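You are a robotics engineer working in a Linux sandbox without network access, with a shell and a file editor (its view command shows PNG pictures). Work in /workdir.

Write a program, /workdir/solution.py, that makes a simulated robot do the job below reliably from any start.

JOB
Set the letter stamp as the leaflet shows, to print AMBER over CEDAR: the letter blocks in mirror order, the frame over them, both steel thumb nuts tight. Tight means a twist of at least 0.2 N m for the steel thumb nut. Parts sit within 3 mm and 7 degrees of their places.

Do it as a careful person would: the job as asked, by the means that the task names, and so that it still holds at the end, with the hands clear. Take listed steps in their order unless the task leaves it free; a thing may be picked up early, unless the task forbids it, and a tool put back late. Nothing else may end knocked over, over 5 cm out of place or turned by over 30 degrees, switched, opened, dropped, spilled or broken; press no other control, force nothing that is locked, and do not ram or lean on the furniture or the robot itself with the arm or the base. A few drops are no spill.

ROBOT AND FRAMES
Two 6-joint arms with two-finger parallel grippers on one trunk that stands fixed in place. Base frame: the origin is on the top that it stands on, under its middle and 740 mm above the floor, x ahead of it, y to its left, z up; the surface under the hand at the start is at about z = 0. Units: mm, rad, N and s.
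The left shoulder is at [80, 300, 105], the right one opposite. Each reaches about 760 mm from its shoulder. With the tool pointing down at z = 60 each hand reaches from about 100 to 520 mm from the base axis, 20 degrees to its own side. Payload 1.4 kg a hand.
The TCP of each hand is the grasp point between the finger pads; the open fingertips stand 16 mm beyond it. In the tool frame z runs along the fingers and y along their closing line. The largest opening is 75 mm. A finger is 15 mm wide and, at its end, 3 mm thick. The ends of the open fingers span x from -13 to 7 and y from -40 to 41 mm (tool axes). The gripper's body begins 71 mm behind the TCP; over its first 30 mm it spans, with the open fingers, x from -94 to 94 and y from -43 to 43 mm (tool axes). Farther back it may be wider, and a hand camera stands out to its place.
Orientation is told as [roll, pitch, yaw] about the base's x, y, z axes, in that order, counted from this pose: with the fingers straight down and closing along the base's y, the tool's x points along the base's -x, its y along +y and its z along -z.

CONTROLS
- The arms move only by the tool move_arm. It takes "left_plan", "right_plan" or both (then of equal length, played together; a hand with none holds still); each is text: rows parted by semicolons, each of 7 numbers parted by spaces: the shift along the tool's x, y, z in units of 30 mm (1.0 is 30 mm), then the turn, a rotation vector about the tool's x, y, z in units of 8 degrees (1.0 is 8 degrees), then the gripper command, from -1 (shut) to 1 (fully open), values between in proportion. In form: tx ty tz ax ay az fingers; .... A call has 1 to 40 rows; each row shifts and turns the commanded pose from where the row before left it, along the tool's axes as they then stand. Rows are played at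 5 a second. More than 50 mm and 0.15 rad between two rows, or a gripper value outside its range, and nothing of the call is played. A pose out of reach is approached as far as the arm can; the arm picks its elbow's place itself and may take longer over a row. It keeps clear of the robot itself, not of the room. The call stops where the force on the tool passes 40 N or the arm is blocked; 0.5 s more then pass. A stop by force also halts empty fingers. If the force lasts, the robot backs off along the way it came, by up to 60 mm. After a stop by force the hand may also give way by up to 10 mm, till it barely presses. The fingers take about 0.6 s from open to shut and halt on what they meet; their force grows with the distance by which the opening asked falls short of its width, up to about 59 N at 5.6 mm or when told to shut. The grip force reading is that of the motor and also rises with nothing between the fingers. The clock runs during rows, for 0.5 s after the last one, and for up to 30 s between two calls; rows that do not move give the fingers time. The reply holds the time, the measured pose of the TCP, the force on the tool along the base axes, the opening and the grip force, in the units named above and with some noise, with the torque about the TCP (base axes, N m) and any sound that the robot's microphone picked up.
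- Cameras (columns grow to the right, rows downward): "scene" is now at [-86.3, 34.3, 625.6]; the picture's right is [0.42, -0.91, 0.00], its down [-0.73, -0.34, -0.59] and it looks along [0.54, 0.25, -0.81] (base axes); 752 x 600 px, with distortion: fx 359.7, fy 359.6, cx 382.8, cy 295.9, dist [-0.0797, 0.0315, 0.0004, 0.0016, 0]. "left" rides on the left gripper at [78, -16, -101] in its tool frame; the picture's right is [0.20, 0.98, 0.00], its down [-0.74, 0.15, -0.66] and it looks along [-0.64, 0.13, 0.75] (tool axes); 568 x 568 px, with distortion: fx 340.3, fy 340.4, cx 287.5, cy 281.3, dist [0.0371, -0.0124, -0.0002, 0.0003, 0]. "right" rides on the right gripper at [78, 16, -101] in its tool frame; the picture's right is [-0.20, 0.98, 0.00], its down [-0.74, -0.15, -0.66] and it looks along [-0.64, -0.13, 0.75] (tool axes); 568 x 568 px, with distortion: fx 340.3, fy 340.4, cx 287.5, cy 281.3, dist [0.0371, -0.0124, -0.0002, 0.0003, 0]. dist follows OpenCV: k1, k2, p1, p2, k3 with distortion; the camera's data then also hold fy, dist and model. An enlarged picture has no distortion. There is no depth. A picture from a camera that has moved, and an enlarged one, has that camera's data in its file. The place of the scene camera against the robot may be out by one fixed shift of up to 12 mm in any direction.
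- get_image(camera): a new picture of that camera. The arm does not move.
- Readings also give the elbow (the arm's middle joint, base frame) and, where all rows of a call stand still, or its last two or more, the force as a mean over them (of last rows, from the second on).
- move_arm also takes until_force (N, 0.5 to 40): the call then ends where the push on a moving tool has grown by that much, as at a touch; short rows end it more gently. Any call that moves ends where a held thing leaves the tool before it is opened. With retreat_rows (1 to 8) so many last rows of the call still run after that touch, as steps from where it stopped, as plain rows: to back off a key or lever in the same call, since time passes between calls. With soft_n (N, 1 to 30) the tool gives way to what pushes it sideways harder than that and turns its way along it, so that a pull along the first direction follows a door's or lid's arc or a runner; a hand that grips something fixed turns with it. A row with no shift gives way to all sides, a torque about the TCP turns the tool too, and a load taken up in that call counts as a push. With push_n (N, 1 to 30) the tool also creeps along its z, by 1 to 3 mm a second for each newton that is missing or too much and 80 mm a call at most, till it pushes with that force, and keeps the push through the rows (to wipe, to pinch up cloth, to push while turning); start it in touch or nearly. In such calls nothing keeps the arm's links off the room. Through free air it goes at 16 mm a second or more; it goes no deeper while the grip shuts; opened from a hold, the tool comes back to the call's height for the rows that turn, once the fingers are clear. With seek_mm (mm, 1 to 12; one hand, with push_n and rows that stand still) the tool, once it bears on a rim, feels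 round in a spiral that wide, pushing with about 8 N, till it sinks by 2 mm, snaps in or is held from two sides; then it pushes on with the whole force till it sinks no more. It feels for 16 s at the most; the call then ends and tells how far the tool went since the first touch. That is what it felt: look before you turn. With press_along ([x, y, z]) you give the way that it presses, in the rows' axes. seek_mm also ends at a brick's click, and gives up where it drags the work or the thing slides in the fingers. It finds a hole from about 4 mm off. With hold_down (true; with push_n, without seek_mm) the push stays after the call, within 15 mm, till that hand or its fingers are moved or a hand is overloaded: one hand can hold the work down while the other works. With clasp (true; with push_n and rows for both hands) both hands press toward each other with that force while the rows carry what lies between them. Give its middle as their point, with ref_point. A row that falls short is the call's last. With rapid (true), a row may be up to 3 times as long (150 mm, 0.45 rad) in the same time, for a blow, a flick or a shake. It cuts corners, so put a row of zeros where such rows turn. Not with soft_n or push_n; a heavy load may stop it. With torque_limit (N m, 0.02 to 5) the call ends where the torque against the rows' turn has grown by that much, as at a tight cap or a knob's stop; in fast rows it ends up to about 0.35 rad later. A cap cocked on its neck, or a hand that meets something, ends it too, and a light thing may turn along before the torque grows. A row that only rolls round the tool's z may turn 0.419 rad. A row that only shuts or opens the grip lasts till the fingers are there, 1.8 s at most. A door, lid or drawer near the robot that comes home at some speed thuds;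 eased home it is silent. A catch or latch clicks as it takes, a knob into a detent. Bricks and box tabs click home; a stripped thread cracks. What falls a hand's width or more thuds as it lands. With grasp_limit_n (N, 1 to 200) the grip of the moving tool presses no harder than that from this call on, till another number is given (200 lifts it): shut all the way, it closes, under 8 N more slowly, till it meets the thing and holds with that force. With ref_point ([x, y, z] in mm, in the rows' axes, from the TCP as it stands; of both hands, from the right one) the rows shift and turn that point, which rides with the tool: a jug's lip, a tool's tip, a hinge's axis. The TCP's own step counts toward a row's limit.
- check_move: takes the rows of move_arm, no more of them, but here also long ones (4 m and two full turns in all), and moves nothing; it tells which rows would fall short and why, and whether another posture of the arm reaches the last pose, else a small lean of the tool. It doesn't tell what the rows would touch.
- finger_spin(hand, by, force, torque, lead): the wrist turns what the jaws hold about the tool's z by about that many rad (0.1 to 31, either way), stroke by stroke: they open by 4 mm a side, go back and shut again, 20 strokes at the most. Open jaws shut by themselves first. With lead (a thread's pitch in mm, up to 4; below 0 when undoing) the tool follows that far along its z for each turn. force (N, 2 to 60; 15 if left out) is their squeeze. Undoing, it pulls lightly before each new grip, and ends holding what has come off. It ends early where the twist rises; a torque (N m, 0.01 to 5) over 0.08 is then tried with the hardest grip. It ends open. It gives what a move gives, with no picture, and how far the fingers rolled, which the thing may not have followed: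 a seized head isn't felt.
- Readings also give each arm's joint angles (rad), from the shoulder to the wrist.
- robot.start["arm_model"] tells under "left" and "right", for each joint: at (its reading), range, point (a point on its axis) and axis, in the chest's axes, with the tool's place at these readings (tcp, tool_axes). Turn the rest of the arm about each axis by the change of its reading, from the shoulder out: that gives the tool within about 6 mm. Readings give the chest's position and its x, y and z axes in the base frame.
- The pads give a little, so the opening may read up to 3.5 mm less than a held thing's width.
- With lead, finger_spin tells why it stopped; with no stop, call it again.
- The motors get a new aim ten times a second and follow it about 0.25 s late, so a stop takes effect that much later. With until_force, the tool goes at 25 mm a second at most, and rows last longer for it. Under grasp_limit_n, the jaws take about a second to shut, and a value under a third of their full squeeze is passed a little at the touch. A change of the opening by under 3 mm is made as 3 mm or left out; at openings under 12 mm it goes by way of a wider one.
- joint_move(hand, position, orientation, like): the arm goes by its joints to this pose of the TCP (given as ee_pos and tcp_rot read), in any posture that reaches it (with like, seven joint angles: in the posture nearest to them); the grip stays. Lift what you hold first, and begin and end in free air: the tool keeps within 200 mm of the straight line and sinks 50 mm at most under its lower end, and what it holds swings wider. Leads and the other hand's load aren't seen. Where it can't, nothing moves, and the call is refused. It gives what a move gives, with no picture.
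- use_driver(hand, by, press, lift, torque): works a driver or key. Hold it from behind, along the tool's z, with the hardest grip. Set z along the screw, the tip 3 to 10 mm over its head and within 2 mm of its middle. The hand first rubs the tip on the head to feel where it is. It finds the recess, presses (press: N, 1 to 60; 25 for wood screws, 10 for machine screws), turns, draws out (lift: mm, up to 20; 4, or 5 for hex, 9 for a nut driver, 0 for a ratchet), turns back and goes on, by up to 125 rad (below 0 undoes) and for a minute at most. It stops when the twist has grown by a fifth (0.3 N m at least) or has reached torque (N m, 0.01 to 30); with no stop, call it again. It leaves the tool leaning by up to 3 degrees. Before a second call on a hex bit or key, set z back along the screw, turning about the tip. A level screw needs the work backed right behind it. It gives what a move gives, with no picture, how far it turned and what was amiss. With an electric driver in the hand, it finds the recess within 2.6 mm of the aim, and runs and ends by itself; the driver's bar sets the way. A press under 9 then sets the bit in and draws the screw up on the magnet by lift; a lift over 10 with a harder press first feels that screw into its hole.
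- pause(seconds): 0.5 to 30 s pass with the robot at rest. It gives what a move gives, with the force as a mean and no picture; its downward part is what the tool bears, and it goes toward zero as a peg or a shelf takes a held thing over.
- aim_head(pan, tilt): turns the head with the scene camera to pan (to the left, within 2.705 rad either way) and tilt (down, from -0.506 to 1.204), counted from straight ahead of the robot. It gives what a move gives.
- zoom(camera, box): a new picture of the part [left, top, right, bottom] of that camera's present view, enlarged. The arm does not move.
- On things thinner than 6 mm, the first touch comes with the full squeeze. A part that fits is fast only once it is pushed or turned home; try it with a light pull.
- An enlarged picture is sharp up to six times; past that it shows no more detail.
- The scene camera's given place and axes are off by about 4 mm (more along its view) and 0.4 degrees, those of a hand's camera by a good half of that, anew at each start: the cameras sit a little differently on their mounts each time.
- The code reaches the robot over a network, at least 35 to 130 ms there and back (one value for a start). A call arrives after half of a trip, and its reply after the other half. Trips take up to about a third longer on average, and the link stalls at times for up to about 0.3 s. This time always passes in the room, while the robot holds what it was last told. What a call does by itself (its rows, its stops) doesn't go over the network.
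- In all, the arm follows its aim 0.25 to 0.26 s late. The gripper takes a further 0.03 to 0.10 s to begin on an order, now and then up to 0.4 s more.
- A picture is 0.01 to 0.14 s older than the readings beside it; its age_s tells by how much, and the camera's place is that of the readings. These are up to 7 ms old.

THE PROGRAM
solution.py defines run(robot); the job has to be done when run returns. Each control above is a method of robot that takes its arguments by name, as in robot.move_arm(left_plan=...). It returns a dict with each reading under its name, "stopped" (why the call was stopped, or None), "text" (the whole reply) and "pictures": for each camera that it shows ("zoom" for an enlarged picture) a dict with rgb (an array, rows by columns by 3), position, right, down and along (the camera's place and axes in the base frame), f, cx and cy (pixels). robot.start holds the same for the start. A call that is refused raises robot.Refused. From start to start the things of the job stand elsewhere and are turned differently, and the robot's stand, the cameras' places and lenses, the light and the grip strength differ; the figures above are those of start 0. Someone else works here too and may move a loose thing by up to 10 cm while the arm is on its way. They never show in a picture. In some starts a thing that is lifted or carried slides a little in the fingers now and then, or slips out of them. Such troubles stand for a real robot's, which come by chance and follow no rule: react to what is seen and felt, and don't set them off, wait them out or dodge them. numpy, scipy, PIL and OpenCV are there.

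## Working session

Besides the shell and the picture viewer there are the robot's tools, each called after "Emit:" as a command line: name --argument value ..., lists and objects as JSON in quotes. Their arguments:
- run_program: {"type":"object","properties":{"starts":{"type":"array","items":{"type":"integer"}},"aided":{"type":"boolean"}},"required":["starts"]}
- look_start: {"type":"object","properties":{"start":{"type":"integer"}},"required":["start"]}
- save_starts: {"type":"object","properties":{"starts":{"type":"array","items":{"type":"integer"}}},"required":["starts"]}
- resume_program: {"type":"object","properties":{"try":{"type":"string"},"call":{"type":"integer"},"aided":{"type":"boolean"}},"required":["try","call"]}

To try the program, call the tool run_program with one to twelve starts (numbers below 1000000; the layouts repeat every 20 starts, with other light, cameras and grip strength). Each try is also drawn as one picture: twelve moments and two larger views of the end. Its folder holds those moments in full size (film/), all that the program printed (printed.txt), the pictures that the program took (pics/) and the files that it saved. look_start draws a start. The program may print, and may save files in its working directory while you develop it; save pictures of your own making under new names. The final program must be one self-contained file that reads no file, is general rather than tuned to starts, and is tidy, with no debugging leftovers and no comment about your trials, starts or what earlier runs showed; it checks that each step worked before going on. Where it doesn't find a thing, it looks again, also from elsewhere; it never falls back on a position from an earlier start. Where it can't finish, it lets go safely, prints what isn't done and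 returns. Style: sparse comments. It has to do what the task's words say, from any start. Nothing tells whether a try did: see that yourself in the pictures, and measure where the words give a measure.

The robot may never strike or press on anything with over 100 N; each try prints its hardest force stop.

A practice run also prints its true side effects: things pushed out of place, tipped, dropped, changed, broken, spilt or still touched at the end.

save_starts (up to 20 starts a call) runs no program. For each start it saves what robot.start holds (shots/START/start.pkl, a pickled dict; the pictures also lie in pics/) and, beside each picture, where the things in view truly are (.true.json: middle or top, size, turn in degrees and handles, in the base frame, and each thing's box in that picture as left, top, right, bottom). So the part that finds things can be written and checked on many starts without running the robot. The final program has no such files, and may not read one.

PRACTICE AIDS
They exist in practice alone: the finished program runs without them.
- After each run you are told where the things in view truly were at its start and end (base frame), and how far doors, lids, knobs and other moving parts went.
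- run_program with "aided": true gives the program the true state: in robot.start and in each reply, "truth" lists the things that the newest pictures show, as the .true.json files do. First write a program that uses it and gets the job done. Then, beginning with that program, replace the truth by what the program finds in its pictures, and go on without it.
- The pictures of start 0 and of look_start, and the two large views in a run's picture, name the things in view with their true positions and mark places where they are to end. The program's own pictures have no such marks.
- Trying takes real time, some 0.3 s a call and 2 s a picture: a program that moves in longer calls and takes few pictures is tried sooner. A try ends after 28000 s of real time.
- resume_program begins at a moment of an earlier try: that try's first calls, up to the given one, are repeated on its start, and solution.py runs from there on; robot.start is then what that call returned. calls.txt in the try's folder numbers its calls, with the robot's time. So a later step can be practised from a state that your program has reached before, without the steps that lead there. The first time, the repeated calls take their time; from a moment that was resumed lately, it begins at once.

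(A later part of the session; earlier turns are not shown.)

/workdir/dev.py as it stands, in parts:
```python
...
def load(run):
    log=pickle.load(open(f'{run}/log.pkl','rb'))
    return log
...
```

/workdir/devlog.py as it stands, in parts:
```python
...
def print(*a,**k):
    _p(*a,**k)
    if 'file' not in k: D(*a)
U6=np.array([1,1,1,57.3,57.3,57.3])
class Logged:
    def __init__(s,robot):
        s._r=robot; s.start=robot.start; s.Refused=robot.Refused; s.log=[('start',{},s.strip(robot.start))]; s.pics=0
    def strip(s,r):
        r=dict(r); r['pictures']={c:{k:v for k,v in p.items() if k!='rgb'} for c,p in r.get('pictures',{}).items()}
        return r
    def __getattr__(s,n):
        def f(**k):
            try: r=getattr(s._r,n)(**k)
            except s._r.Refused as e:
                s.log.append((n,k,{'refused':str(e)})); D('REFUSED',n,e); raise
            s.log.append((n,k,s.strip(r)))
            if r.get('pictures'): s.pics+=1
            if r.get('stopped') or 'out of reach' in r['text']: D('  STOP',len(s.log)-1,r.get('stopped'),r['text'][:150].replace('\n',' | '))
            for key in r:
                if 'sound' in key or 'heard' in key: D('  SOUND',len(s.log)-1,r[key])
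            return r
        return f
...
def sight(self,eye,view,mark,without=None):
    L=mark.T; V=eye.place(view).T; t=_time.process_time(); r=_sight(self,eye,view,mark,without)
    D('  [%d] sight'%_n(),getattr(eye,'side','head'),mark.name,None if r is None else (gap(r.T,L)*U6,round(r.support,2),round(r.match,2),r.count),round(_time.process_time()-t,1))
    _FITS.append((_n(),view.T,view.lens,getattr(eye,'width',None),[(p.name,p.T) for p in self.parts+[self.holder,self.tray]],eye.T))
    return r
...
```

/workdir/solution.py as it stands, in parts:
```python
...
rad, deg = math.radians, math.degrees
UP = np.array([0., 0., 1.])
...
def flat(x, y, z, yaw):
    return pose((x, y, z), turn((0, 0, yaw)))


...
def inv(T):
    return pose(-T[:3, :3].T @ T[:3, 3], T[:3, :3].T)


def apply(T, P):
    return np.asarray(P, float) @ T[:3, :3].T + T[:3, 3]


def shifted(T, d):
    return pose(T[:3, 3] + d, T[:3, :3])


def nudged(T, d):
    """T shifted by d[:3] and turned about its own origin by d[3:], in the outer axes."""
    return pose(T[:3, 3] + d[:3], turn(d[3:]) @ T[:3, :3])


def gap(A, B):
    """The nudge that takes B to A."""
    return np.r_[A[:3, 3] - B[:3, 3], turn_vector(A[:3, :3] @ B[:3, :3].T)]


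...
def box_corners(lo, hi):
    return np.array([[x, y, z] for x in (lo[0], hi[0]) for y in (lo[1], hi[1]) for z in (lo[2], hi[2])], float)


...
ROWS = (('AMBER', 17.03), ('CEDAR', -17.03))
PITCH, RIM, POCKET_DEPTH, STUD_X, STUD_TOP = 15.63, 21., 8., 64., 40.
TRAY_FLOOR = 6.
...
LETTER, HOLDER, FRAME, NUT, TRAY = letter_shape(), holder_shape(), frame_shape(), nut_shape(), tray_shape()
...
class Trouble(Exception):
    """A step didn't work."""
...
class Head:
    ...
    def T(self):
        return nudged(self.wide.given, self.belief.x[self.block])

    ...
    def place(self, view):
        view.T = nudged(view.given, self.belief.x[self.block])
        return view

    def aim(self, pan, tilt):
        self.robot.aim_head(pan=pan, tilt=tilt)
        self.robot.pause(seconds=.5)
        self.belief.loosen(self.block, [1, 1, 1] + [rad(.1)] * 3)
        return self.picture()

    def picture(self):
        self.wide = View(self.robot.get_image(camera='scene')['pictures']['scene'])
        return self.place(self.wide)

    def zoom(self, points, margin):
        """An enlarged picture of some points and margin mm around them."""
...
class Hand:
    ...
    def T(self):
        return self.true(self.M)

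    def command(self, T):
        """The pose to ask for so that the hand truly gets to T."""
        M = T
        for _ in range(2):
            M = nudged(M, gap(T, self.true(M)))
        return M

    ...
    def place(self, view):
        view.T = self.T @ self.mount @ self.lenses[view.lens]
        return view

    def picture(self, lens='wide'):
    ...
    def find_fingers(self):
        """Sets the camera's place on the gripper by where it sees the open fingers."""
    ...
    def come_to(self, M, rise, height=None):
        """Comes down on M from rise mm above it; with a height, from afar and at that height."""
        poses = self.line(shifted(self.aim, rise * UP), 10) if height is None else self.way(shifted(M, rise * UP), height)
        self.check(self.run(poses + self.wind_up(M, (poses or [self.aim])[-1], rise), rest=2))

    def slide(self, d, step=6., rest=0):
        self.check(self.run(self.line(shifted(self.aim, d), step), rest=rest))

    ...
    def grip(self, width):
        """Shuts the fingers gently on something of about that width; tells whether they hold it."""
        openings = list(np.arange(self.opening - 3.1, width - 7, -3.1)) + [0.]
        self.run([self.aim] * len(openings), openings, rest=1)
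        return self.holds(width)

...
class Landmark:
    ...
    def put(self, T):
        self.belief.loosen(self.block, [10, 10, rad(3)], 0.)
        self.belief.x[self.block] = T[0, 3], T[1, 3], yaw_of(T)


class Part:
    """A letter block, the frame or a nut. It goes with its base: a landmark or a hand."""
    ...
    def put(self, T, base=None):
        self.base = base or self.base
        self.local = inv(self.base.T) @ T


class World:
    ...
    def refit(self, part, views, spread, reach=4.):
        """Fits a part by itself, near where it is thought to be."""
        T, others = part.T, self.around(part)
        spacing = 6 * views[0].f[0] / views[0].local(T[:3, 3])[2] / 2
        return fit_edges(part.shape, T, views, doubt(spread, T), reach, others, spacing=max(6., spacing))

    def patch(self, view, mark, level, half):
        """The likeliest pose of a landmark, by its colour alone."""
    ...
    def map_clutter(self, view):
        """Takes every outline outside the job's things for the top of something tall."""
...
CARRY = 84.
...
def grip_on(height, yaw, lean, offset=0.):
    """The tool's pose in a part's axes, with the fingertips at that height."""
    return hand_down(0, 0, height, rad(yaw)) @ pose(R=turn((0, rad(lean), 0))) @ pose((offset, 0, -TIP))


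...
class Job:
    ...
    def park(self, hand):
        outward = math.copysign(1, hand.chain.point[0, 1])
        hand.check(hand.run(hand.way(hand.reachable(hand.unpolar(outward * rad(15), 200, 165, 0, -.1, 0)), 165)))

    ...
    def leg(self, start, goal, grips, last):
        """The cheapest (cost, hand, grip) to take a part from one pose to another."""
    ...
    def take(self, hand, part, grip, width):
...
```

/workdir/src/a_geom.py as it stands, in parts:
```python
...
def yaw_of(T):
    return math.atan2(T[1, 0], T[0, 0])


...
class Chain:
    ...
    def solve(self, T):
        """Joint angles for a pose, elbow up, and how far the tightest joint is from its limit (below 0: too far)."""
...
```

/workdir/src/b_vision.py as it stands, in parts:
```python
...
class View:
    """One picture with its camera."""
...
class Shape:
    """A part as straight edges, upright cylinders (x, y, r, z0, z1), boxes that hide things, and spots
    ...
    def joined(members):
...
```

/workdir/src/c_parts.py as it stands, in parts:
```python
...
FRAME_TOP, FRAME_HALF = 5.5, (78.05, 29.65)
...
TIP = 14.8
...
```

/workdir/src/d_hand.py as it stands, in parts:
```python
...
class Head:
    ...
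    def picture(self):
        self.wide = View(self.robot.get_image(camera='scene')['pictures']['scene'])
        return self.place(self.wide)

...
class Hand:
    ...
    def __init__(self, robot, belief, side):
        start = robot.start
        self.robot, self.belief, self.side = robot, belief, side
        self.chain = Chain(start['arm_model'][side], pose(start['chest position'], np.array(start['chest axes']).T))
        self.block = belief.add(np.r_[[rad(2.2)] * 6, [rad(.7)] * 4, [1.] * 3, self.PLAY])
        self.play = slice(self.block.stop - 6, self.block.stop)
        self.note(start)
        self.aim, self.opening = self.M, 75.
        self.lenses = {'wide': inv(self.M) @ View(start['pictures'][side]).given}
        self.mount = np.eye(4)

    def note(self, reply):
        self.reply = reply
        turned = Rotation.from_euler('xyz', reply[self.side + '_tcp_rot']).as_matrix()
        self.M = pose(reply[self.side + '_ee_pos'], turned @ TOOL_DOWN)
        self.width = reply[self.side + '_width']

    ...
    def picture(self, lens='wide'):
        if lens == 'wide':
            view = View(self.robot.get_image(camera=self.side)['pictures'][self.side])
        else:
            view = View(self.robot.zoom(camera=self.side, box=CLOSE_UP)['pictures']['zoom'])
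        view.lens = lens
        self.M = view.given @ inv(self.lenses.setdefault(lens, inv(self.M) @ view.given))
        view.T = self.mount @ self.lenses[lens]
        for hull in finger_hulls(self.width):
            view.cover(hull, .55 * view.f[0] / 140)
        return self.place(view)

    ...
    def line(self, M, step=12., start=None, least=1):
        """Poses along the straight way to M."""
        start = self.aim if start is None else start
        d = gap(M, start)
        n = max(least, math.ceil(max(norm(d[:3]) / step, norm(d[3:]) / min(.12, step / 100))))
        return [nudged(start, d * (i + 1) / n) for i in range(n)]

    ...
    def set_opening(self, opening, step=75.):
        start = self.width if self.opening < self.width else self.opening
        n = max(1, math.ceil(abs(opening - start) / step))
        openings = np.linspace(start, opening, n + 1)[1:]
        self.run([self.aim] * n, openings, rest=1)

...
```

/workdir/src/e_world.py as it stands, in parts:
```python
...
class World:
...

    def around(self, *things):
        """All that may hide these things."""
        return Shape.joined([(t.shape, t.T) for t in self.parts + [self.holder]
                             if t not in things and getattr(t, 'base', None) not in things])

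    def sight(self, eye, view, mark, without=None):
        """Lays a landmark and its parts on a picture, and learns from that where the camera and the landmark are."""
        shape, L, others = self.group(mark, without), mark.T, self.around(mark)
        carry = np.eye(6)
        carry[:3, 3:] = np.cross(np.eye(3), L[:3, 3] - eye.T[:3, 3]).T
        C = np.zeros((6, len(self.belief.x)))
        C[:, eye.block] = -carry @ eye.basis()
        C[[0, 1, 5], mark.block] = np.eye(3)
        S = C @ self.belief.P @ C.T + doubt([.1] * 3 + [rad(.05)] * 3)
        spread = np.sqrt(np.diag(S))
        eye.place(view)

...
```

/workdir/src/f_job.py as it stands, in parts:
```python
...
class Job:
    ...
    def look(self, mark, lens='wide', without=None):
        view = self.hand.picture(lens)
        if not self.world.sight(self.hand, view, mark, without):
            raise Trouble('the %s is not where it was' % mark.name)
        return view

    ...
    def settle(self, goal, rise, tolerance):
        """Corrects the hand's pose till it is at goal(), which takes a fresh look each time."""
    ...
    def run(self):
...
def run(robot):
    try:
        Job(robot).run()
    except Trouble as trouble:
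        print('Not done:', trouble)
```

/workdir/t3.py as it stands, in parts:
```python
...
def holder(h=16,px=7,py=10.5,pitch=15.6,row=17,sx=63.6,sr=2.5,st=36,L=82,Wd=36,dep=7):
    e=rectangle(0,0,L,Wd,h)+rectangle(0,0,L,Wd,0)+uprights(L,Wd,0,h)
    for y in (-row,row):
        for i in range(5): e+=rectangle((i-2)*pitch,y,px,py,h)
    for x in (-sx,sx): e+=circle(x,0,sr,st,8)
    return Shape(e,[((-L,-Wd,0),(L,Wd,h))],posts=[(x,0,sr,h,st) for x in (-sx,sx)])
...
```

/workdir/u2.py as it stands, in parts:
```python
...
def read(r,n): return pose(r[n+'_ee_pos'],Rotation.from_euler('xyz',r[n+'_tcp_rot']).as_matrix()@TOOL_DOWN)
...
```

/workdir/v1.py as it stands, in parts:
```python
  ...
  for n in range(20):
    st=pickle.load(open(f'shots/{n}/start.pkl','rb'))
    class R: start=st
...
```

```bash
cd /workdir && cat > build.sh <<'E'
#!/bin/sh
cd /workdir; cat src/*.py > solution.py
if [ "$1" != final ]; then cat devlog.py "$@" >> solution.py; fi
python -c "import ast;ast.parse(open('solution.py').read())"
E
tail -n 3 runs/011_start16/calls.txt | cut -c1-200; tail -n 3 runs/011_start14/calls.txt | cut -c1-200
cat > x_done.py <<'E'

def survey(self):
    wide = self.head.aim(0., 1.)
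    self.tray.put(self.patch(wide, self.tray, 8, (160, 89)))
    self.holder.put(self.patch(wide, self.holder, 17, (83, 38)))
    for i, name in ((0,'K'),(1,'L'),(3,'P'),(6,'T')):
        self.parts.append(Part(name, LETTER, self.tray, flat((i - 3) * 42, -55.15, TRAY_FLOOR, 0)))
    for word,y in ROWS:
        for i,name in enumerate(word[::-1]):
            self.parts.append(Part(name,LETTER,self.holder,flat((i-2)*PITCH,y,13,0))); self.parts[-1].done=True
    self.parts.append(Part('frame', FRAME, self.tray, flat(-60, 47, 17.35, 0)) if not globals().get('FRAME_ON') else Part('frame',FRAME,self.holder,flat(0,0,21,0)))
    self.parts += [Part('nut', NUT, self.tray, flat(x, 46.85, TRAY_FLOOR, 0)) for x in (58, 116)]
    for mark, half in ((self.tray, (160, 89)), (self.holder, (82, 36))):
        view = self.head.zoom(apply(mark.T, box_corners((*np.negative(half), 0), (*half, 30))), 25)
        if not self.sight(self.head, view, mark):
            raise Trouble('the %s is not in sight' % mark.name)
    self.map_clutter(self.head.place(wide))
World.survey=survey
E
cat > x1.py <<'E'

def xrun(self):
    for hand in self.world.hands:
        self.park(hand); hand.find_fingers()
    self.world.survey()
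    part=[p for p in self.world.parts if p.name=='frame'][0]
    grips=[((lean/8)**2,grip_on(-1+6.5*abs(math.sin(rad(lean))),yaw,lean,.8)) for yaw in (0,180) for lean in range(-24,25,3)]
    (cost,hand,grip),flip=min(((self.leg(part.T,self.holder.T@flat(0,0,30,f),grips,None),f) for f in (0,math.pi)),key=lambda c:c[0][0])
    print('frame',cost,hand.side,flip,grip[:3,2])
    self.take(hand,part,grip,59.3)
    seat=flat(0,0,RIM,flip)
    def at(h): return shifted(self.holder.T@seat,(STUD_TOP-RIM+h)*UP)@inv(part.local)
    def goal(h,lens='wide'):
        v=hand.picture(lens)
        fit=self.world.refit(part,[v],(.8,.3,.8,.02,.02,.008),3); part.put(fit.T)
        self.world.sight(hand,v,self.holder)
        return at(h)
    hand.slide(12*UP,4)
    hand.come_to(hand.command(at(20)),6,CARRY)
    goal(20)
    hand.come_to(nudged(hand.aim,gap(at(3),hand.T)),12,0)
    R=self.holder.T[:3,:3].T
    for k in range(5):
        miss=gap(goal(3)@part.local,part.T)
        print('miss',R@miss[:3],R@miss[3:]*57.3)
        m2=gap(goal(3,'close')@part.local,part.T)
        print('   close',R@m2[:3],R@m2[3:]*57.3)
        hand.come_to(nudged(hand.aim,gap(goal(3),hand.T)),12)
    goal(3)
Job.run=xrun
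E
./build.sh x_done.py x1.py
```

```text
228 408.0 s move_arm
229 408.1 s zoom
230 415.4 s move_arm
218 400.3 s move_arm
219 400.4 s zoom
220 407.7 s move_arm
```

```bash
cd /workdir && python - <<'E'
import re,pickle
s=open('src/d_hand.py').read()
s=s.replace("""        self.lenses = {'wide': inv(self.M) @ View(start['pictures'][side]).given}
        self.mount = np.eye(4)""","""        self.lenses, self.mount = {}, np.eye(4)""")
s=s.replace("""        view = View(self.robot.get_image(camera=self.side)['pictures'][self.side])
        view.T = self.lenses['wide']
""","""        view = View(self.robot.get_image(camera=self.side)['pictures'][self.side])
        view.T = self.lenses.setdefault('wide', inv(self.M) @ view.given)
""")
open('src/d_hand.py','w').write(s)
for n in (0,5,16):
    st=pickle.load(open(f'shots/{n}/start.pkl','rb')); print(st['arm_model']['left']['point'][:3],st['arm_model']['left']['at'],st['chest position'])
log=pickle.load(open('runs/011_start16/log.pkl','rb'))
print([ (l[0],list(l[2].keys())) for l in log if l[0]=='get_image'][0])
st=pickle.load(open(f'shots/16/start.pkl','rb'))
s=open('devlog.py').read()
if 'ARM_MODEL' not in s:
    s=s.replace("class Logged:","ARM_MODEL=%r\nclass Logged:"%(st['arm_model'],))
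    s=s.replace("s._r=robot; s.start=robot.start;","s._r=robot; s.start=dict({'arm_model':ARM_MODEL},**robot.start);")
    open('devlog.py','w').write(s)
E
./build.sh x_done.py x1.py; grep -c array devlog.py
```

```text
[[60.0, 300.0, -40.9], [80.0, 299.9, 0.0], [80.0, 299.9, 0.0]] [0.00419, 0.43424, 0.0, 1.26275, 1.44007, 1.56591, 0.00803] [0.2, 0.1, 105.0]
[[60.0, 300.0, -40.9], [80.0, 299.9, 0.0], [80.0, 299.9, 0.0]] [0.00384, 0.43459, 0.0, 1.26676, 1.43972, 1.56521, 0.00733] [-0.1, -0.0, 105.0]
[[60.0, 300.0, -40.9], [80.0, 299.9, 0.0], [80.0, 299.9, 0.0]] [0.00419, 0.43459, 0.0, 1.26693, 1.43484, 1.56573, 0.00855] [-0.1, 0.0, 104.9]
('get_image', ['stopped', 'text', 'taken', 'pictures'])
1
```

Emit:
resume_program --try "runs/011_start16" --call 230

```text
start 16: the program ran to its end; ended at 437 s after 13 calls; force stops 0; side effects: none; picture: runs/012_start16/film.png
truly, at the start (base frame, mm): brass letter holder middle [255.0, 16.0, 21.0], turned -94.0 degrees; letter a middle [413.0, 141.0, 19.0], turned -91.0 degrees; letter a middle [413.0, 99.0, 19.0], turned -91.0 degrees; letter b middle [412.0, 57.0, 19.0], turned -91.0 degrees; letter c middle [411.0, 15.0, 19.0], turned -91.0 degrees; letter d middle [411.0, -27.0, 19.0], turned -91.0 degrees; letter e middle [410.0, -69.0, 19.0], turned -91.0 degrees; letter e middle [409.0, -111.0, 19.0], turned -91.0 degrees; letter m middle [368.0, 58.0, 19.0], turned -91.0 degrees; letter r middle [367.0, -26.0, 19.0], turned -91.0 degrees; letter r middle [366.0, -68.0, 19.0], turned -91.0 degrees; locking frame middle [470.0, 74.0, 21.0], turned -91.0 degrees; steel thumb nut middle [468.0, -44.0, 14.0], turned 89.0 degrees; steel thumb nut middle [467.0, -102.0, 14.0], turned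 89.0 degrees; mould pipe middle [433.0, -225.0, 50.0], turned -90.0 degrees; mould pipe middle [343.0, -225.0, 50.0], turned -90.0 degrees
truly, at the end (base frame, mm): brass letter holder middle [255.0, 16.0, 21.0], turned -94.0 degrees; letter a middle [270.0, -16.0, 25.0], turned -94.0 degrees; letter a middle [239.0, 33.0, 25.0], turned -94.0 degrees; letter b middle [272.0, 15.0, 25.0], turned -94.0 degrees; letter c middle [235.0, -14.0, 25.0], turned -94.0 degrees; letter d middle [237.0, 17.0, 25.0], turned -95.0 degrees; letter e middle [273.0, 31.0, 25.0], turned -94.0 degrees; letter e middle [237.0, 2.0, 25.0], turned -96.0 degrees; letter m middle [270.0, 0.0, 25.0], turned -94.0 degrees; letter r middle [274.0, 46.0, 25.0], turned -94.0 degrees; letter r middle [240.0, 49.0, 25.0], turned -94.0 degrees; locking frame middle [470.0, 74.0, 21.0], turned -91.0 degrees; steel thumb nut middle [468.0, -44.0, 14.0], turned 89.0 degrees; steel thumb nut middle [467.0, -102.0, 14.0], turned 89.0 degrees; letter tray middle [423.0, 15.0, 9.0], turned -91.0 degrees; letter l middle [369.0, 100.0, 19.0], turned -91.0 degrees
frame 4.159147851869237 left 0 [ 0.05  0.   -1.  ]
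Not done: the tray is not where it was
calls 14 pics 7
```

```bash
cd /workdir && cat runs/012_start16/dev.txt; sed -i 's/^    items=\[(shape_of(n),U,Shape.joined(\[(shape_of(m),W) for m,W in parts if m!=n and m!=n\[1:\] and not m.startswith(.\*.)\])) for n,U in parts if .*$/    items=[(shape_of(n),U,Shape.joined([(shape_of(m),W) for m,W in parts if W is not U and m!=n[1:] and not m.startswith("*")])) for n,U in parts if "*"+n not in dict(parts)]/' show.py; grep -n "items=" show.py; python show.py 012_start16 1 0 13 -13
```

```text
fingers left True [-1.86 -1.44  2.23  0.1   0.01 -0.05]
fingers right True [ 0.57 -3.03 -4.13 -0.06 -0.04  0.06]
  [8] sight head tray (array([-4.78, -1.3 ,  5.86,  0.  , -0.04, -1.32]), 0.98, 0.99, 512) 0.6
  [9] sight head holder (array([ 1.4 , -1.73, -1.58,  0.07, -0.19, -1.67]), 0.9, 0.94, 631) 1.2
frame 4.159147851869237 left 0 [ 0.05  0.   -1.  ]
  [11] sight left tray (array([10.8 ,  0.94,  3.7 ,  0.02, -1.36,  0.64]), 0.94, 0.96, 301) 1.0
  [13] sight left tray None 0.2
Not done: the tray is not where it was
17:    items=[(shape_of(n),U,Shape.joined([(shape_of(m),W) for m,W in parts if W is not U and m!=n[1:] and not m.startswith("*")])) for n,U in parts if "*"+n not in dict(parts)]
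```

View /tmp/a.png

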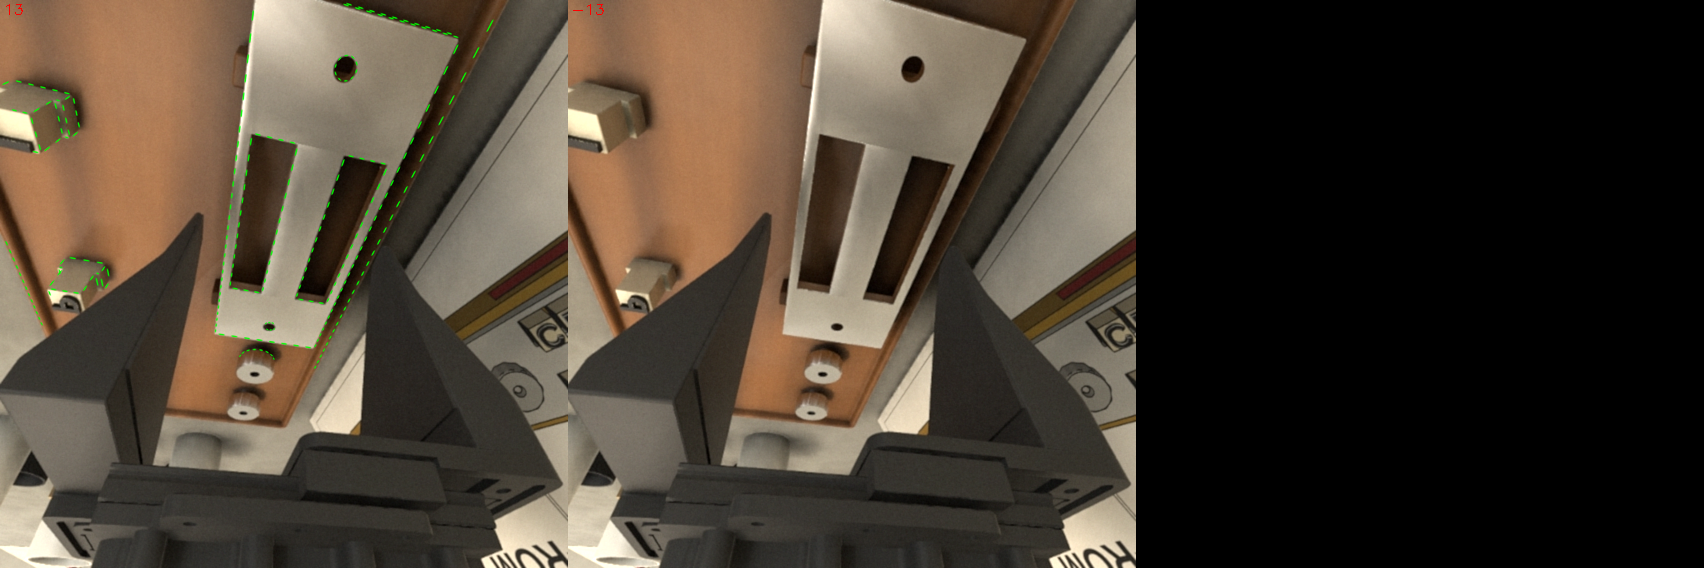

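```bash
cd /workdir && python - <<'E'
s=open('src/e_world.py').read()
s=s.replace('''    def around(self, *things):
        """All that may hide these things."""
        return Shape.joined([(t.shape, t.T) for t in self.parts + [self.holder]
                             if t not in things and getattr(t, 'base', None) not in things])
''','''    def around(self, thing, but=None):
        """All that may hide a thing and the parts on it but one."""
        return Shape.joined([(t.shape, t.T) for t in self.parts + [self.holder]
                             if t is but or thing not in (t, getattr(t, 'base', None))])
''')
s=s.replace("mark.T, self.around(mark)\n","mark.T, self.around(mark, without)\n")
open('src/e_world.py','w').write(s)
E
./build.sh x_done.py x1.py
```

```text
(no output)
```

Emit:
resume_program --try "runs/011_start16" --call 230

```text
start 16: the program ran to its end; ended at 475 s after 43 calls; force stops 0; side effects: type frame is still touched; picture: runs/013_start16/film.png
truly, at the start (base frame, mm): brass letter holder middle [255.0, 16.0, 21.0], turned -94.0 degrees; letter a middle [413.0, 141.0, 19.0], turned -91.0 degrees; letter a middle [413.0, 99.0, 19.0], turned -91.0 degrees; letter b middle [412.0, 57.0, 19.0], turned -91.0 degrees; letter c middle [411.0, 15.0, 19.0], turned -91.0 degrees; letter d middle [411.0, -27.0, 19.0], turned -91.0 degrees; letter e middle [410.0, -69.0, 19.0], turned -91.0 degrees; letter e middle [409.0, -111.0, 19.0], turned -91.0 degrees; letter m middle [368.0, 58.0, 19.0], turned -91.0 degrees; letter r middle [367.0, -26.0, 19.0], turned -91.0 degrees; letter r middle [366.0, -68.0, 19.0], turned -91.0 degrees; locking frame middle [470.0, 74.0, 21.0], turned -91.0 degrees; steel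 thumb nut middle [468.0, -44.0, 14.0], turned 89.0 degrees; steel thumb nut middle [467.0, -102.0, 14.0], turned 89.0 degrees; mould pipe middle [433.0, -225.0, 50.0], turned -90.0 degrees; mould pipe middle [343.0, -225.0, 50.0], turned -90.0 degrees
truly, at the end (base frame, mm): brass letter holder middle [255.0, 16.0, 21.0], turned -94.0 degrees; letter a middle [270.0, -16.0, 25.0], turned -94.0 degrees; letter a middle [239.0, 33.0, 25.0], turned -94.0 degrees; letter b middle [272.0, 15.0, 25.0], turned -94.0 degrees; letter c middle [235.0, -14.0, 25.0], turned -94.0 degrees; letter d middle [237.0, 17.0, 25.0], turned -95.0 degrees; letter e middle [273.0, 31.0, 25.0], turned -94.0 degrees; letter e middle [237.0, 2.0, 25.0], turned -96.0 degrees; letter m middle [270.0, 0.0, 25.0], turned -94.0 degrees; letter r middle [274.0, 46.0, 25.0], turned -94.0 degrees; letter r middle [240.0, 49.0, 25.0], turned -94.0 degrees; locking frame middle [254.0, 16.0, 44.0], turned -94.0 degrees; steel thumb nut middle [467.0, -102.0, 14.0], turned 89.0 degrees; letter p middle [367.0, 16.0, 19.0], turned -91.0 degrees; letter l middle [369.0, 100.0, 19.0], turned -91.0 degrees; end cup middle [243.0, -310.0, 11.0], turned -90.0 degrees
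frame 4.172820740490305 left 0 [ 0.05  0.   -1.  ]
miss [ 0.38  0.62 -0.49] [-0.33 -0.03 -0.08]
   close [ 0.16  0.59 -0.4 ] [-0.34  0.18  0.06]
miss [-0.26 -0.28 -0.34] [ 0.17  0.2  -0.04]
   close [-0.54 -0.38 -0.09] [0.32 0.46 0.04]
miss [ 0.01  0.39 -0.3 ] [-0.21 -0.12 -0.22]
   close [-0.28  0.3  -0.01] [ 0.04  0.15 -0.12]
miss [ 0.34 -1.01  0.58] [0.09 0.19 0.18]
   close [ 0.08 -1.08  0.9 ] [0.18 0.41 0.25]
miss [-0.35  0.6   1.46] [0.08 0.05 0.22]
   close [-0.51  0.43  1.81] [0.15 0.34 0.31]
calls 44 pics 26
```

```bash
cd /workdir && tail -n 42 runs/013_start16/dev.txt | cut -c1-170; python show.py 013_start16 1 0 24 25 -25 -24
```

```text
  [23] refit frame [ 0.05 -0.1  -0.2  -0.1  -0.18 -0.03] 0.96 232 local [ 0.04  0.33 15.04]
  [23] sight left holder (array([-0.06, -0.34, -0.29, -0.13,  0.14,  0.04]), 0.76, 1.0, 104) 0.1
miss [ 0.38  0.62 -0.49] [-0.33 -0.03 -0.08]
  [24] refit frame [ 0.14 -0.25 -0.25 -0.29  0.11 -0.06] 0.95 187 local [-0.18  0.49 15.3 ]
  [24] sight left holder (array([ 0.1 , -0.08, -0.17, -0.09,  0.11,  0.09]), 0.85, 1.0, 186) 0.1
   close [ 0.16  0.59 -0.4 ] [-0.34  0.18  0.06]
  [25] refit frame [-0.12  0.24  0.2   0.25 -0.15  0.05] 0.95 234 local [ 0.04  0.36 15.1 ]
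  [25] sight left holder (array([-0.06, -0.01, -0.06, -0.01,  0.05, -0.  ]), 0.79, 1.0, 103) 0.1
  [27] refit frame [-0.03  0.02  0.06  0.04 -0.03  0.01] 0.93 233 local [ 0.05  0.32 15.04]
  [27] sight left holder (array([-0.11, -0.03, -0.2 , -0.02,  0.05,  0.  ]), 0.86, 0.97, 102) 0.0
miss [-0.26 -0.28 -0.34] [ 0.17  0.2  -0.04]
  [28] refit frame [ 0.16 -0.25 -0.25 -0.29  0.25 -0.07] 0.95 187 local [-0.17  0.5  15.3 ]
  [28] sight left holder (array([ 0.05, -0.02,  0.  , -0.05,  0.09,  0.01]), 0.84, 1.0, 184) 0.1
   close [-0.54 -0.38 -0.09] [0.32 0.46 0.04]
  [29] refit frame [-0.14  0.25  0.23  0.28 -0.24  0.07] 0.93 234 local [ 0.05  0.34 15.06]
  [29] sight left holder (array([-0.04, -0.07, -0.03, -0.01,  0.02, -0.  ]), 0.87, 0.96, 101) 0.1
  [31] refit frame [-0.02  0.01  0.01  0.   -0.07  0.  ] 0.95 233 local [ 0.05  0.32 15.05]
  [31] sight left holder (array([-0.04,  0.07, -0.07, -0.02,  0.02, -0.02]), 0.85, 1.0, 106) 0.1
miss [ 0.01  0.39 -0.3 ] [-0.21 -0.12 -0.22]
  [32] refit frame [ 0.15 -0.25 -0.23 -0.28  0.25 -0.07] 0.96 187 local [-0.18  0.49 15.3 ]
  [32] sight left holder (array([ 0.12,  0.03,  0.06, -0.04, -0.01,  0.04]), 0.85, 1.0, 187) 0.1
   close [-0.28  0.3  -0.01] [ 0.04  0.15 -0.12]
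  [33] refit frame [-0.13  0.24  0.2   0.26 -0.25  0.07] 0.95 234 local [ 0.04  0.34 15.08]
  [33] sight left holder (array([-0.04,  0.01, -0.03, -0.  ,  0.02, -0.01]), 0.83, 1.0, 106) 0.1
  [35] refit frame [ 0.05 -0.02 -0.01  0.01  0.2  -0.01] 0.92 233 local [ 0.03  0.39 15.1 ]
  [35] sight left holder (array([-0.19, -0.12,  0.01, -0.03,  0.02, -0.03]), 0.87, 0.83, 110) 0.1
miss [ 0.34 -1.01  0.58] [0.09 0.19 0.18]
  [36] refit frame [ 0.11 -0.22 -0.18 -0.25  0.15 -0.06] 0.92 187 local [-0.17  0.51 15.29]
  [36] sight left holder (array([ 0.07, -0.01,  0.17, -0.05,  0.05,  0.01]), 0.81, 0.9, 188) 0.1
   close [ 0.08 -1.08  0.9 ] [0.18 0.41 0.25]
  [37] refit frame [-0.09  0.22  0.16  0.22 -0.11  0.05] 0.91 235 local [ 0.03  0.4  15.12]
  [37] sight left holder (array([-0.04, -0.  , -0.01, -0.  ,  0.  , -0.01]), 0.88, 0.83, 109) 0.1
  [39] refit frame [-0.11  0.05 -2.29 -0.3  -0.1  -0.05] 0.95 246 local [ 0.18  0.3  17.4 ]
  [39] sight left holder (array([-0.24, -0.35, -0.02, -0.03,  0.05, -0.02]), 0.82, 0.88, 105) 0.1
miss [-0.35  0.6   1.46] [0.08 0.05 0.22]
  [40] refit frame [ 0.18 -0.28 -0.43 -0.3   0.09 -0.09] 0.94 205 local [-0.06  0.5  17.84]
  [40] sight left holder (array([ 0.04, -0.16, -0.07, -0.02, -0.01,  0.  ]), 0.82, 0.99, 188) 0.1
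   close [-0.51  0.43  1.81] [0.15 0.34 0.31]
  [41] refit frame [-0.13  0.24  0.23  0.19 -0.21  0.06] 0.95 250 local [ 0.16  0.34 17.6 ]
  [41] sight left holder (array([-0.04, -0.01, -0.03, -0.  ,  0.03, -0.01]), 0.81, 0.85, 105) 0.1
  [43] refit frame [-0.01  0.    0.03  0.02 -0.03 -0.  ] 0.95 248 local [ 0.16  0.34 17.57]
  [43] sight left holder (array([ 0.26,  0.26, -0.24, -0.01, -0.01, -0.01]), 0.84, 1.0, 93) 0.1
```

View /tmp/a.png

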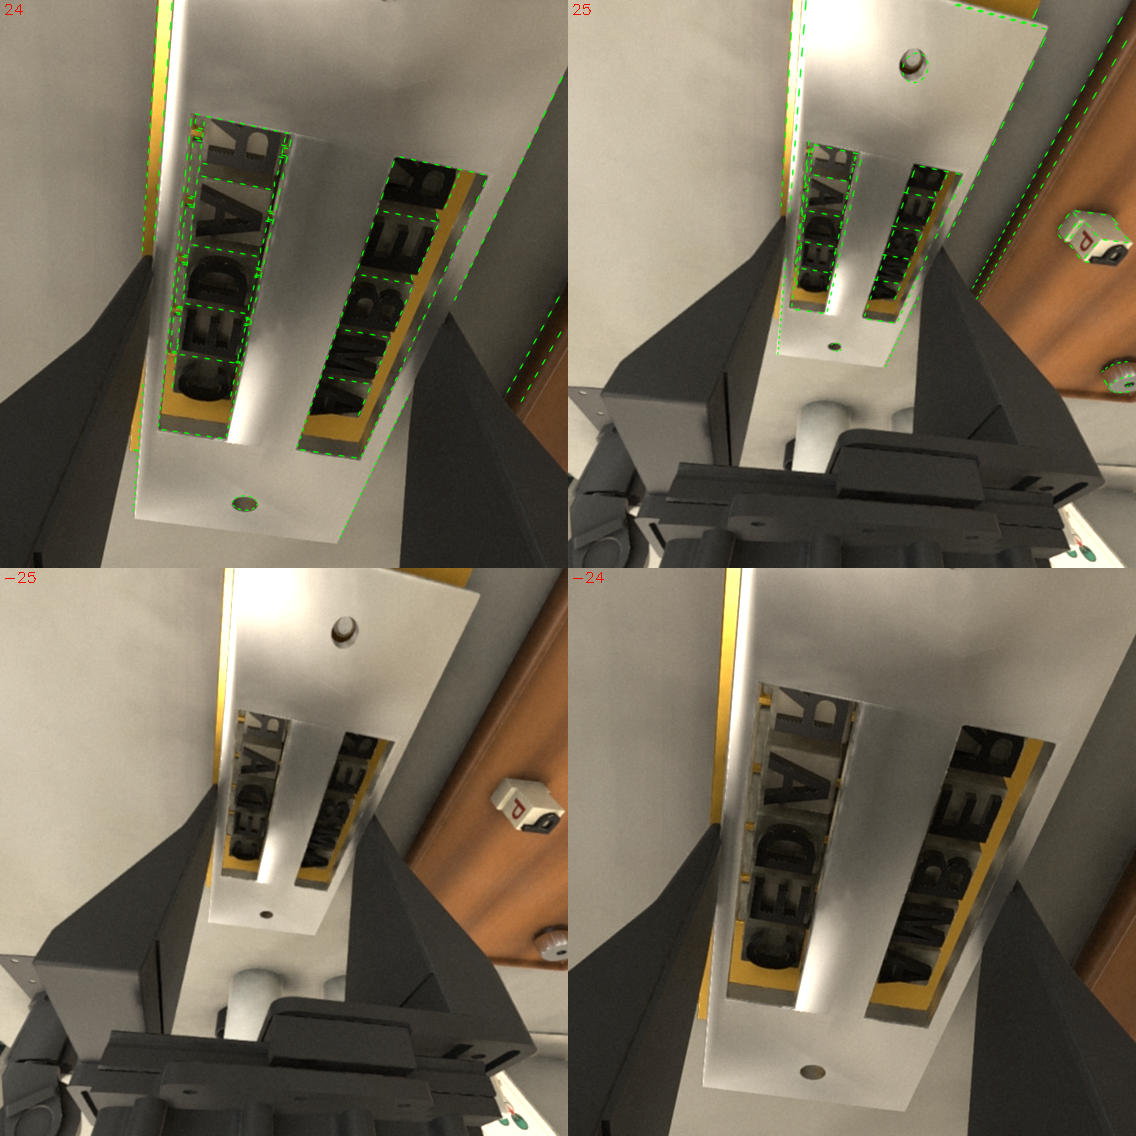

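```bash
cd /workdir && python - <<'E'
s=open('x1.py').read()
s=s.replace("grip_on(-1+6.5","grip_on(-4+6.5")
s=s[:s.index("    for k in range(5):")]+'''    aims=[]
    for k,off in enumerate([(0,0,0),(0,0,0),(1,0,0),(0,1,0),(0,0,.7),(-1,0,0),(0,-1,0),(0,0,-.7),(1.5,0,0),(0,1.5,0),(0,0,0),(0,0,0)]):
        if k:
            mean=nudged(aims[0],np.mean([gap(a,aims[0]) for a in aims],0))
            hand.come_to(nudged(mean,np.r_[R.T@(off[0],off[1],0),0,0,rad(off[2])]),12)
        g=goal(3); miss=gap(g@part.local,part.T); aims.append(nudged(hand.aim,gap(g,hand.T)))
        st=hand.run(hand.line(shifted(hand.aim,(0,0,miss[2]-3-8)),1.5),rest=1)
        m2=gap(goal(0)@part.local,part.T)
        print(k,'miss',R@miss[:3],R@miss[3:]*57.3,'->',R@m2[:3],R@m2[3:]*57.3,hand.reply[hand.side+'_wrist_force'],st)
        hand.slide(8*UP,3)
Job.run=xrun
'''
open('x1.py','w').write(s)
E
./build.sh x_done.py x1.py
```

```text
(no output)
```

Emit:
resume_program --try "runs/011_start16" --call 230

```text
start 16: the program ran to its end; ended at 553 s after 83 calls; force stops 0; side effects: type frame is still touched; picture: runs/014_start16/film.png
truly, at the start (base frame, mm): brass letter holder middle [255.0, 16.0, 21.0], turned -94.0 degrees; letter a middle [413.0, 141.0, 19.0], turned -91.0 degrees; letter a middle [413.0, 99.0, 19.0], turned -91.0 degrees; letter b middle [412.0, 57.0, 19.0], turned -91.0 degrees; letter c middle [411.0, 15.0, 19.0], turned -91.0 degrees; letter d middle [411.0, -27.0, 19.0], turned -91.0 degrees; letter e middle [410.0, -69.0, 19.0], turned -91.0 degrees; letter e middle [409.0, -111.0, 19.0], turned -91.0 degrees; letter m middle [368.0, 58.0, 19.0], turned -91.0 degrees; letter r middle [367.0, -26.0, 19.0], turned -91.0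 degrees; letter r middle [366.0, -68.0, 19.0], turned -91.0 degrees; locking frame middle [470.0, 74.0, 21.0], turned -91.0 degrees; steel thumb nut middle [468.0, -44.0, 14.0], turned 89.0 degrees; steel thumb nut middle [467.0, -102.0, 14.0], turned 89.0 degrees; mould pipe middle [433.0, -225.0, 50.0], turned -90.0 degrees; mould pipe middle [343.0, -225.0, 50.0], turned -90.0 degrees
truly, at the end (base frame, mm): brass letter holder middle [255.0, 16.0, 21.0], turned -94.0 degrees; letter a middle [269.0, -16.0, 25.0], turned -94.0 degrees; letter a middle [239.0, 33.0, 25.0], turned -94.0 degrees; letter b middle [272.0, 15.0, 25.0], turned -94.0 degrees; letter c middle [235.0, -13.0, 25.0], turned -95.0 degrees; letter d middle [238.0, 17.0, 25.0], turned -94.0 degrees; letter e middle [273.0, 31.0, 25.0], turned -94.0 degrees; letter e middle [237.0, 2.0, 25.0], turned -95.0 degrees; letter m middle [271.0, 0.0, 25.0], turned -94.0 degrees; letter r middle [274.0, 46.0, 25.0], turned -94.0 degrees; letter r middle [240.0, 49.0, 25.0], turned -94.0 degrees; locking frame middle [254.0, 18.0, 44.0], turned 86.0 degrees; steel thumb nut middle [467.0, -102.0, 14.0], turned 89.0 degrees; letter p middle [367.0, 16.0, 19.0], turned -91.0 degrees; letter l middle [369.0, 100.0, 19.0], turned -91.0 degrees; end cup middle [243.0, -310.0, 11.0], turned -90.0 degrees
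frame 4.829306741346757 left 3.141592653589793 [-0.05  0.   -1.  ]
0 miss [0.36 0.51 0.27] [ 0.05 -0.25 -0.1 ] -> [ 0.67 -0.34  7.58] [-0.35  0.01 -0.13] [0.2, 0.0, 0.1] None
1 miss [ 0.27 -0.01 -1.36] [-0.21  0.05  0.3 ] -> [0.12 0.22 8.95] [0.1  0.03 0.35] [-0.4, -0.7, -0.8] None
2 miss [ 0.06 -0.4  -0.72] [ 0.07 -0.04  0.2 ] -> [-0.12 -0.26  9.57] [-0.05  0.08  0.11] [-0.2, -1.0, 0.1] None
3 miss [ 0.84 -1.8   0.48] [-0.24 -0.   -0.06] -> [ 0.3  -0.61  8.2 ] [-0.62  0.57  0.03] [-0.5, 1.4, -1.4] None
4 miss [ 0.04  0.   -0.34] [-0.5   0.63 -0.76] -> [0.67 0.04 8.75] [-0.2   0.64 -0.57] [-2.2, 0.7, -1.3] None
5 miss [2.4  0.45 0.51] [-0.16  0.62  0.2 ] -> [ 2.19  0.5  -0.81] [-0.43  0.27  0.19] [0.7, -2.9, 20.2] None
6 miss [ 0.55  1.97 -1.26] [ 0.03 -0.03  0.01] -> [ 0.49  2.12 -0.57] [-0.13  0.14  0.13] [-1.9, -3.2, 22.8] None
7 miss [1.17 0.28 0.27] [-0.1  -0.16  0.88] -> [1.09 0.06 7.69] [-0.22  0.22  0.75] [-0.5, -0.1, 0.0] None
8 miss [ 0.5   0.06 -0.68] [-0.46 -0.22  0.03] -> [ 0.55 -0.49  8.35] [-0.74 -0.05  0.04] [-0.1, -0.1, -0.5] None
9 miss [ 1.46 -1.85 -1.08] [-0.36 -0.19 -0.04] -> [ 0.9  -0.63  8.91] [-0.03  0.31 -0.05] [-0.7, -0.2, 0.0] None
10 miss [ 2.29 -0.03  0.21] [-0.11 -0.17 -0.13] -> [ 2.33  0.06 -1.11] [-0.24  0.34 -0.13] [0.7, -2.5, 18.3] None
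11 miss [ 1.97  0.45 -1.01] [ 0.01  0.08 -0.07] -> [ 2.1   0.91 -0.57] [-0.39  0.25 -0.1 ] [-0.9, -2.7, 20.8] None
calls 84 pics 34
```

```bash
cd /workdir && python - <<'E'
s=open('x1.py').read()
s=s[:s.index("    R=self.holder")]+'''    R=self.holder.T[:3,:3].T
    miss=self.settle(lambda:goal(3),12,.7)
    hand.slide((0,0,miss[2]-3-8),1.5,rest=1)
    m=gap(goal(0),hand.T); print('after',m*U6)
    low=min(apply(hand.T,[(-5.7,30,TIP),(7.3,30,TIP),(-5.7,-30,TIP),(7.3,-30,TIP)])[:,2])
    hand.slide((0,0,RIM+1-low),1.5,rest=1)
    m=gap(goal(0),hand.T); print('after',m*U6,hand.reply[hand.side+'_wrist_force'])
    hand.set_opening(70,4)
    hand.slide(30*UP,5,rest=2)
    part.base,part.local=self.holder,seat
    v=self.look(self.holder,without=part)
    fit=self.world.refit(part,[v],(.8,.8,3,.02,.02,.01)); print('frame',gap(fit.T,part.T)*U6,fit.support)
    self.park(hand)
Job.run=xrun
'''
open('x1.py','w').write(s)
E
./build.sh x_done.py x1.py
```

```text
(no output)
```

Emit:
resume_program --try "runs/011_start16" --call 230

```text
start 16: the program ran to its end; ended at 489 s after 39 calls; force stops 0; side effects: none; picture: runs/015_start16/film.png
truly, at the start (base frame, mm): brass letter holder middle [255.0, 16.0, 21.0], turned -94.0 degrees; letter a middle [413.0, 141.0, 19.0], turned -91.0 degrees; letter a middle [413.0, 99.0, 19.0], turned -91.0 degrees; letter b middle [412.0, 57.0, 19.0], turned -91.0 degrees; letter c middle [411.0, 15.0, 19.0], turned -91.0 degrees; letter d middle [411.0, -27.0, 19.0], turned -91.0 degrees; letter e middle [410.0, -69.0, 19.0], turned -91.0 degrees; letter e middle [409.0, -111.0, 19.0], turned -91.0 degrees; letter m middle [368.0, 58.0, 19.0], turned -91.0 degrees; letter r middle [367.0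, -26.0, 19.0], turned -91.0 degrees; letter r middle [366.0, -68.0, 19.0], turned -91.0 degrees; locking frame middle [470.0, 74.0, 21.0], turned -91.0 degrees; steel thumb nut middle [468.0, -44.0, 14.0], turned 89.0 degrees; steel thumb nut middle [467.0, -102.0, 14.0], turned 89.0 degrees; mould pipe middle [433.0, -225.0, 50.0], turned -90.0 degrees; mould pipe middle [343.0, -225.0, 50.0], turned -90.0 degrees
truly, at the end (base frame, mm): brass letter holder middle [255.0, 16.0, 21.0], turned -94.0 degrees; letter a middle [270.0, -16.0, 25.0], turned -94.0 degrees; letter a middle [239.0, 33.0, 25.0], turned -94.0 degrees; letter b middle [272.0, 15.0, 25.0], turned -94.0 degrees; letter c middle [235.0, -14.0, 25.0], turned -94.0 degrees; letter d middle [237.0, 17.0, 25.0], turned -95.0 degrees; letter e middle [273.0, 31.0, 25.0], turned -94.0 degrees; letter e middle [237.0, 2.0, 25.0], turned -96.0 degrees; letter m middle [270.0, 0.0, 25.0], turned -94.0 degrees; letter r middle [274.0, 46.0, 25.0], turned -94.0 degrees; letter r middle [240.0, 49.0, 25.0], turned -94.0 degrees; locking frame middle [255.0, 16.0, 24.0], turned 86.0 degrees; steel thumb nut middle [468.0, -44.0, 14.0], turned 89.0 degrees; steel thumb nut middle [467.0, -102.0, 14.0], turned 89.0 degrees; cross divider middle [262.0, 390.0, 29.0], turned -90.0 degrees; cross divider middle [228.0, 390.0, 29.0], turned -90.0 degrees
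frame 4.830210484096078 left 3.141592653589793 [-0.05  0.   -1.  ]
after [ 0.14  0.08  9.52  0.36 -0.1   0.1 ]
after [-0.16  0.18 13.6   0.26 -0.39  0.1 ] [0.1, 0.2, 0.3]
frame [ 0.1   0.11  0.94 -0.21  0.25  0.01] 0.9331438285296269
calls 40 pics 17
```

```bash
cd /workdir && tail -n 2 runs/015_start16/calls.txt; cat > x2.py <<'E'

FRAME_ON=True
def xrun(self):
    for hand in self.world.hands:
        self.park(hand); hand.find_fingers()
    self.world.survey()
    part=[p for p in self.world.parts if p.name=='nut'][1]
    seat=flat(64,0,RIM+FRAME_TOP,0)
    hand=self.world.hands[1]
    p=part.T[:3,3]; b=math.atan2(p[1]-hand.chain.point[0,1],p[0]-hand.chain.point[0,0])
    part.put(flat(*p,b))
    grip=grip_on(5,0,0,.8)
    print(hand.chain.solve(shifted(part.T@grip,26*UP))[1])
    self.take(hand,part,grip,24.4)
    print('width',hand.width)
    p=(self.holder.T@seat)[:3,3]; b=math.atan2(p[1]-hand.chain.point[0,1],p[0]-hand.chain.point[0,0])
    seat=flat(64,0,STUD_TOP,b-yaw_of(self.holder.T))
    def at(h): return shifted(self.holder.T@seat,h*UP)@inv(part.local)
    def goal(h,lens='close'):
        v=hand.picture(lens)
        self.world.sight(hand,v,self.holder)
        fit=self.world.refit(part,[v],(.8,.3,.8,.01,.02,1e-4),3); part.put(fit.T)
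        return at(h)
    hand.slide(10*UP,4)
    hand.come_to(hand.command(at(20)),6,CARRY)
    goal(20,'wide')
    hand.come_to(nudged(hand.aim,gap(at(3),hand.T)),12,0)
    miss=self.settle(lambda:goal(3),12,.6)
    hand.slide((0,0,miss[2]-3),1.5,rest=1)
    for k in range(4):
        m=gap(goal(0),hand.T); print('after',m*U6,hand.reply[hand.side+'_wrist_force'])
        hand.slide((0,0,-1.5),1.5,rest=1)
    m=gap(goal(0),hand.T); print('after',m*U6,hand.reply[hand.side+'_wrist_force'])
    for k in range(2):
        r=self.robot.finger_spin(hand=hand.side,by=6.3,lead=1.,torque=.3)
        print(r['text'][:900]); hand.note(r); hand.aim=hand.M
        v=hand.picture('close'); self.world.sight(hand,v,self.holder)
        print(gap(at(0),hand.T)*U6)
Job.run=xrun
E
./build.sh x_done.py x2.py
```

```text
268 481.7 s get_image
269 488.8 s move_arm
```

Emit:
resume_program --try "runs/015_start16" --call 269

```text
start 16: the program ran to its end; ended at 496 s after 9 calls; force stops 0; side effects: none; picture: runs/016_start16/film.png
truly, at the start (base frame, mm): brass letter holder middle [255.0, 16.0, 21.0], turned -94.0 degrees; letter a middle [413.0, 141.0, 19.0], turned -91.0 degrees; letter a middle [413.0, 99.0, 19.0], turned -91.0 degrees; letter b middle [412.0, 57.0, 19.0], turned -91.0 degrees; letter c middle [411.0, 15.0, 19.0], turned -91.0 degrees; letter d middle [411.0, -27.0, 19.0], turned -91.0 degrees; letter e middle [410.0, -69.0, 19.0], turned -91.0 degrees; letter e middle [409.0, -111.0, 19.0], turned -91.0 degrees; letter m middle [368.0, 58.0, 19.0], turned -91.0 degrees; letter r middle [367.0, -26.0, 19.0], turned -91.0 degrees; letter r middle [366.0, -68.0, 19.0], turned -91.0 degrees; locking frame middle [470.0, 74.0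, 21.0], turned -91.0 degrees; steel thumb nut middle [468.0, -44.0, 14.0], turned 89.0 degrees; steel thumb nut middle [467.0, -102.0, 14.0], turned 89.0 degrees; mould pipe middle [433.0, -225.0, 50.0], turned -90.0 degrees; mould pipe middle [343.0, -225.0, 50.0], turned -90.0 degrees
truly, at the end (base frame, mm): brass letter holder middle [255.0, 16.0, 21.0], turned -94.0 degrees; letter a middle [270.0, -16.0, 25.0], turned -94.0 degrees; letter a middle [239.0, 33.0, 25.0], turned -94.0 degrees; letter b middle [272.0, 15.0, 25.0], turned -94.0 degrees; letter c middle [235.0, -14.0, 25.0], turned -94.0 degrees; letter d middle [237.0, 17.0, 25.0], turned -95.0 degrees; letter e middle [273.0, 31.0, 25.0], turned -94.0 degrees; letter e middle [236.0, 2.0, 25.0], turned -96.0 degrees; letter m middle [270.0, 0.0, 25.0], turned -94.0 degrees; letter r middle [274.0, 46.0, 25.0], turned -94.0 degrees; letter r middle [240.0, 49.0, 25.0], turned -94.0 degrees; locking frame middle [255.0, 16.0, 24.0], turned 86.0 degrees; steel thumb nut middle [468.0, -44.0, 14.0], turned 89.0 degrees; steel thumb nut middle [467.0, -102.0, 14.0], turned 89.0 degrees; cross divider middle [262.0, 390.0, 29.0], turned -90.0 degrees; cross divider middle [228.0, 390.0, 29.0], turned -90.0 degrees
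Not done: the holder is not in sight
calls 10 pics 5
```

```bash
cd /workdir && sed -i 's/    self.holder.put(self.patch(wide, self.holder, 17, (83, 38)))/    self.holder.put(flat(*HOLDER_AT[:2],0,rad(HOLDER_AT[2])) if globals().get("HOLDER_AT") else self.patch(wide, self.holder, 17, (83, 38)))/' x_done.py && sed -i 's/^FRAME_ON=True/FRAME_ON=True; HOLDER_AT=(255,16,-94)/' x2.py && ./build.sh x_done.py x2.py
```

```text
(no output)
```

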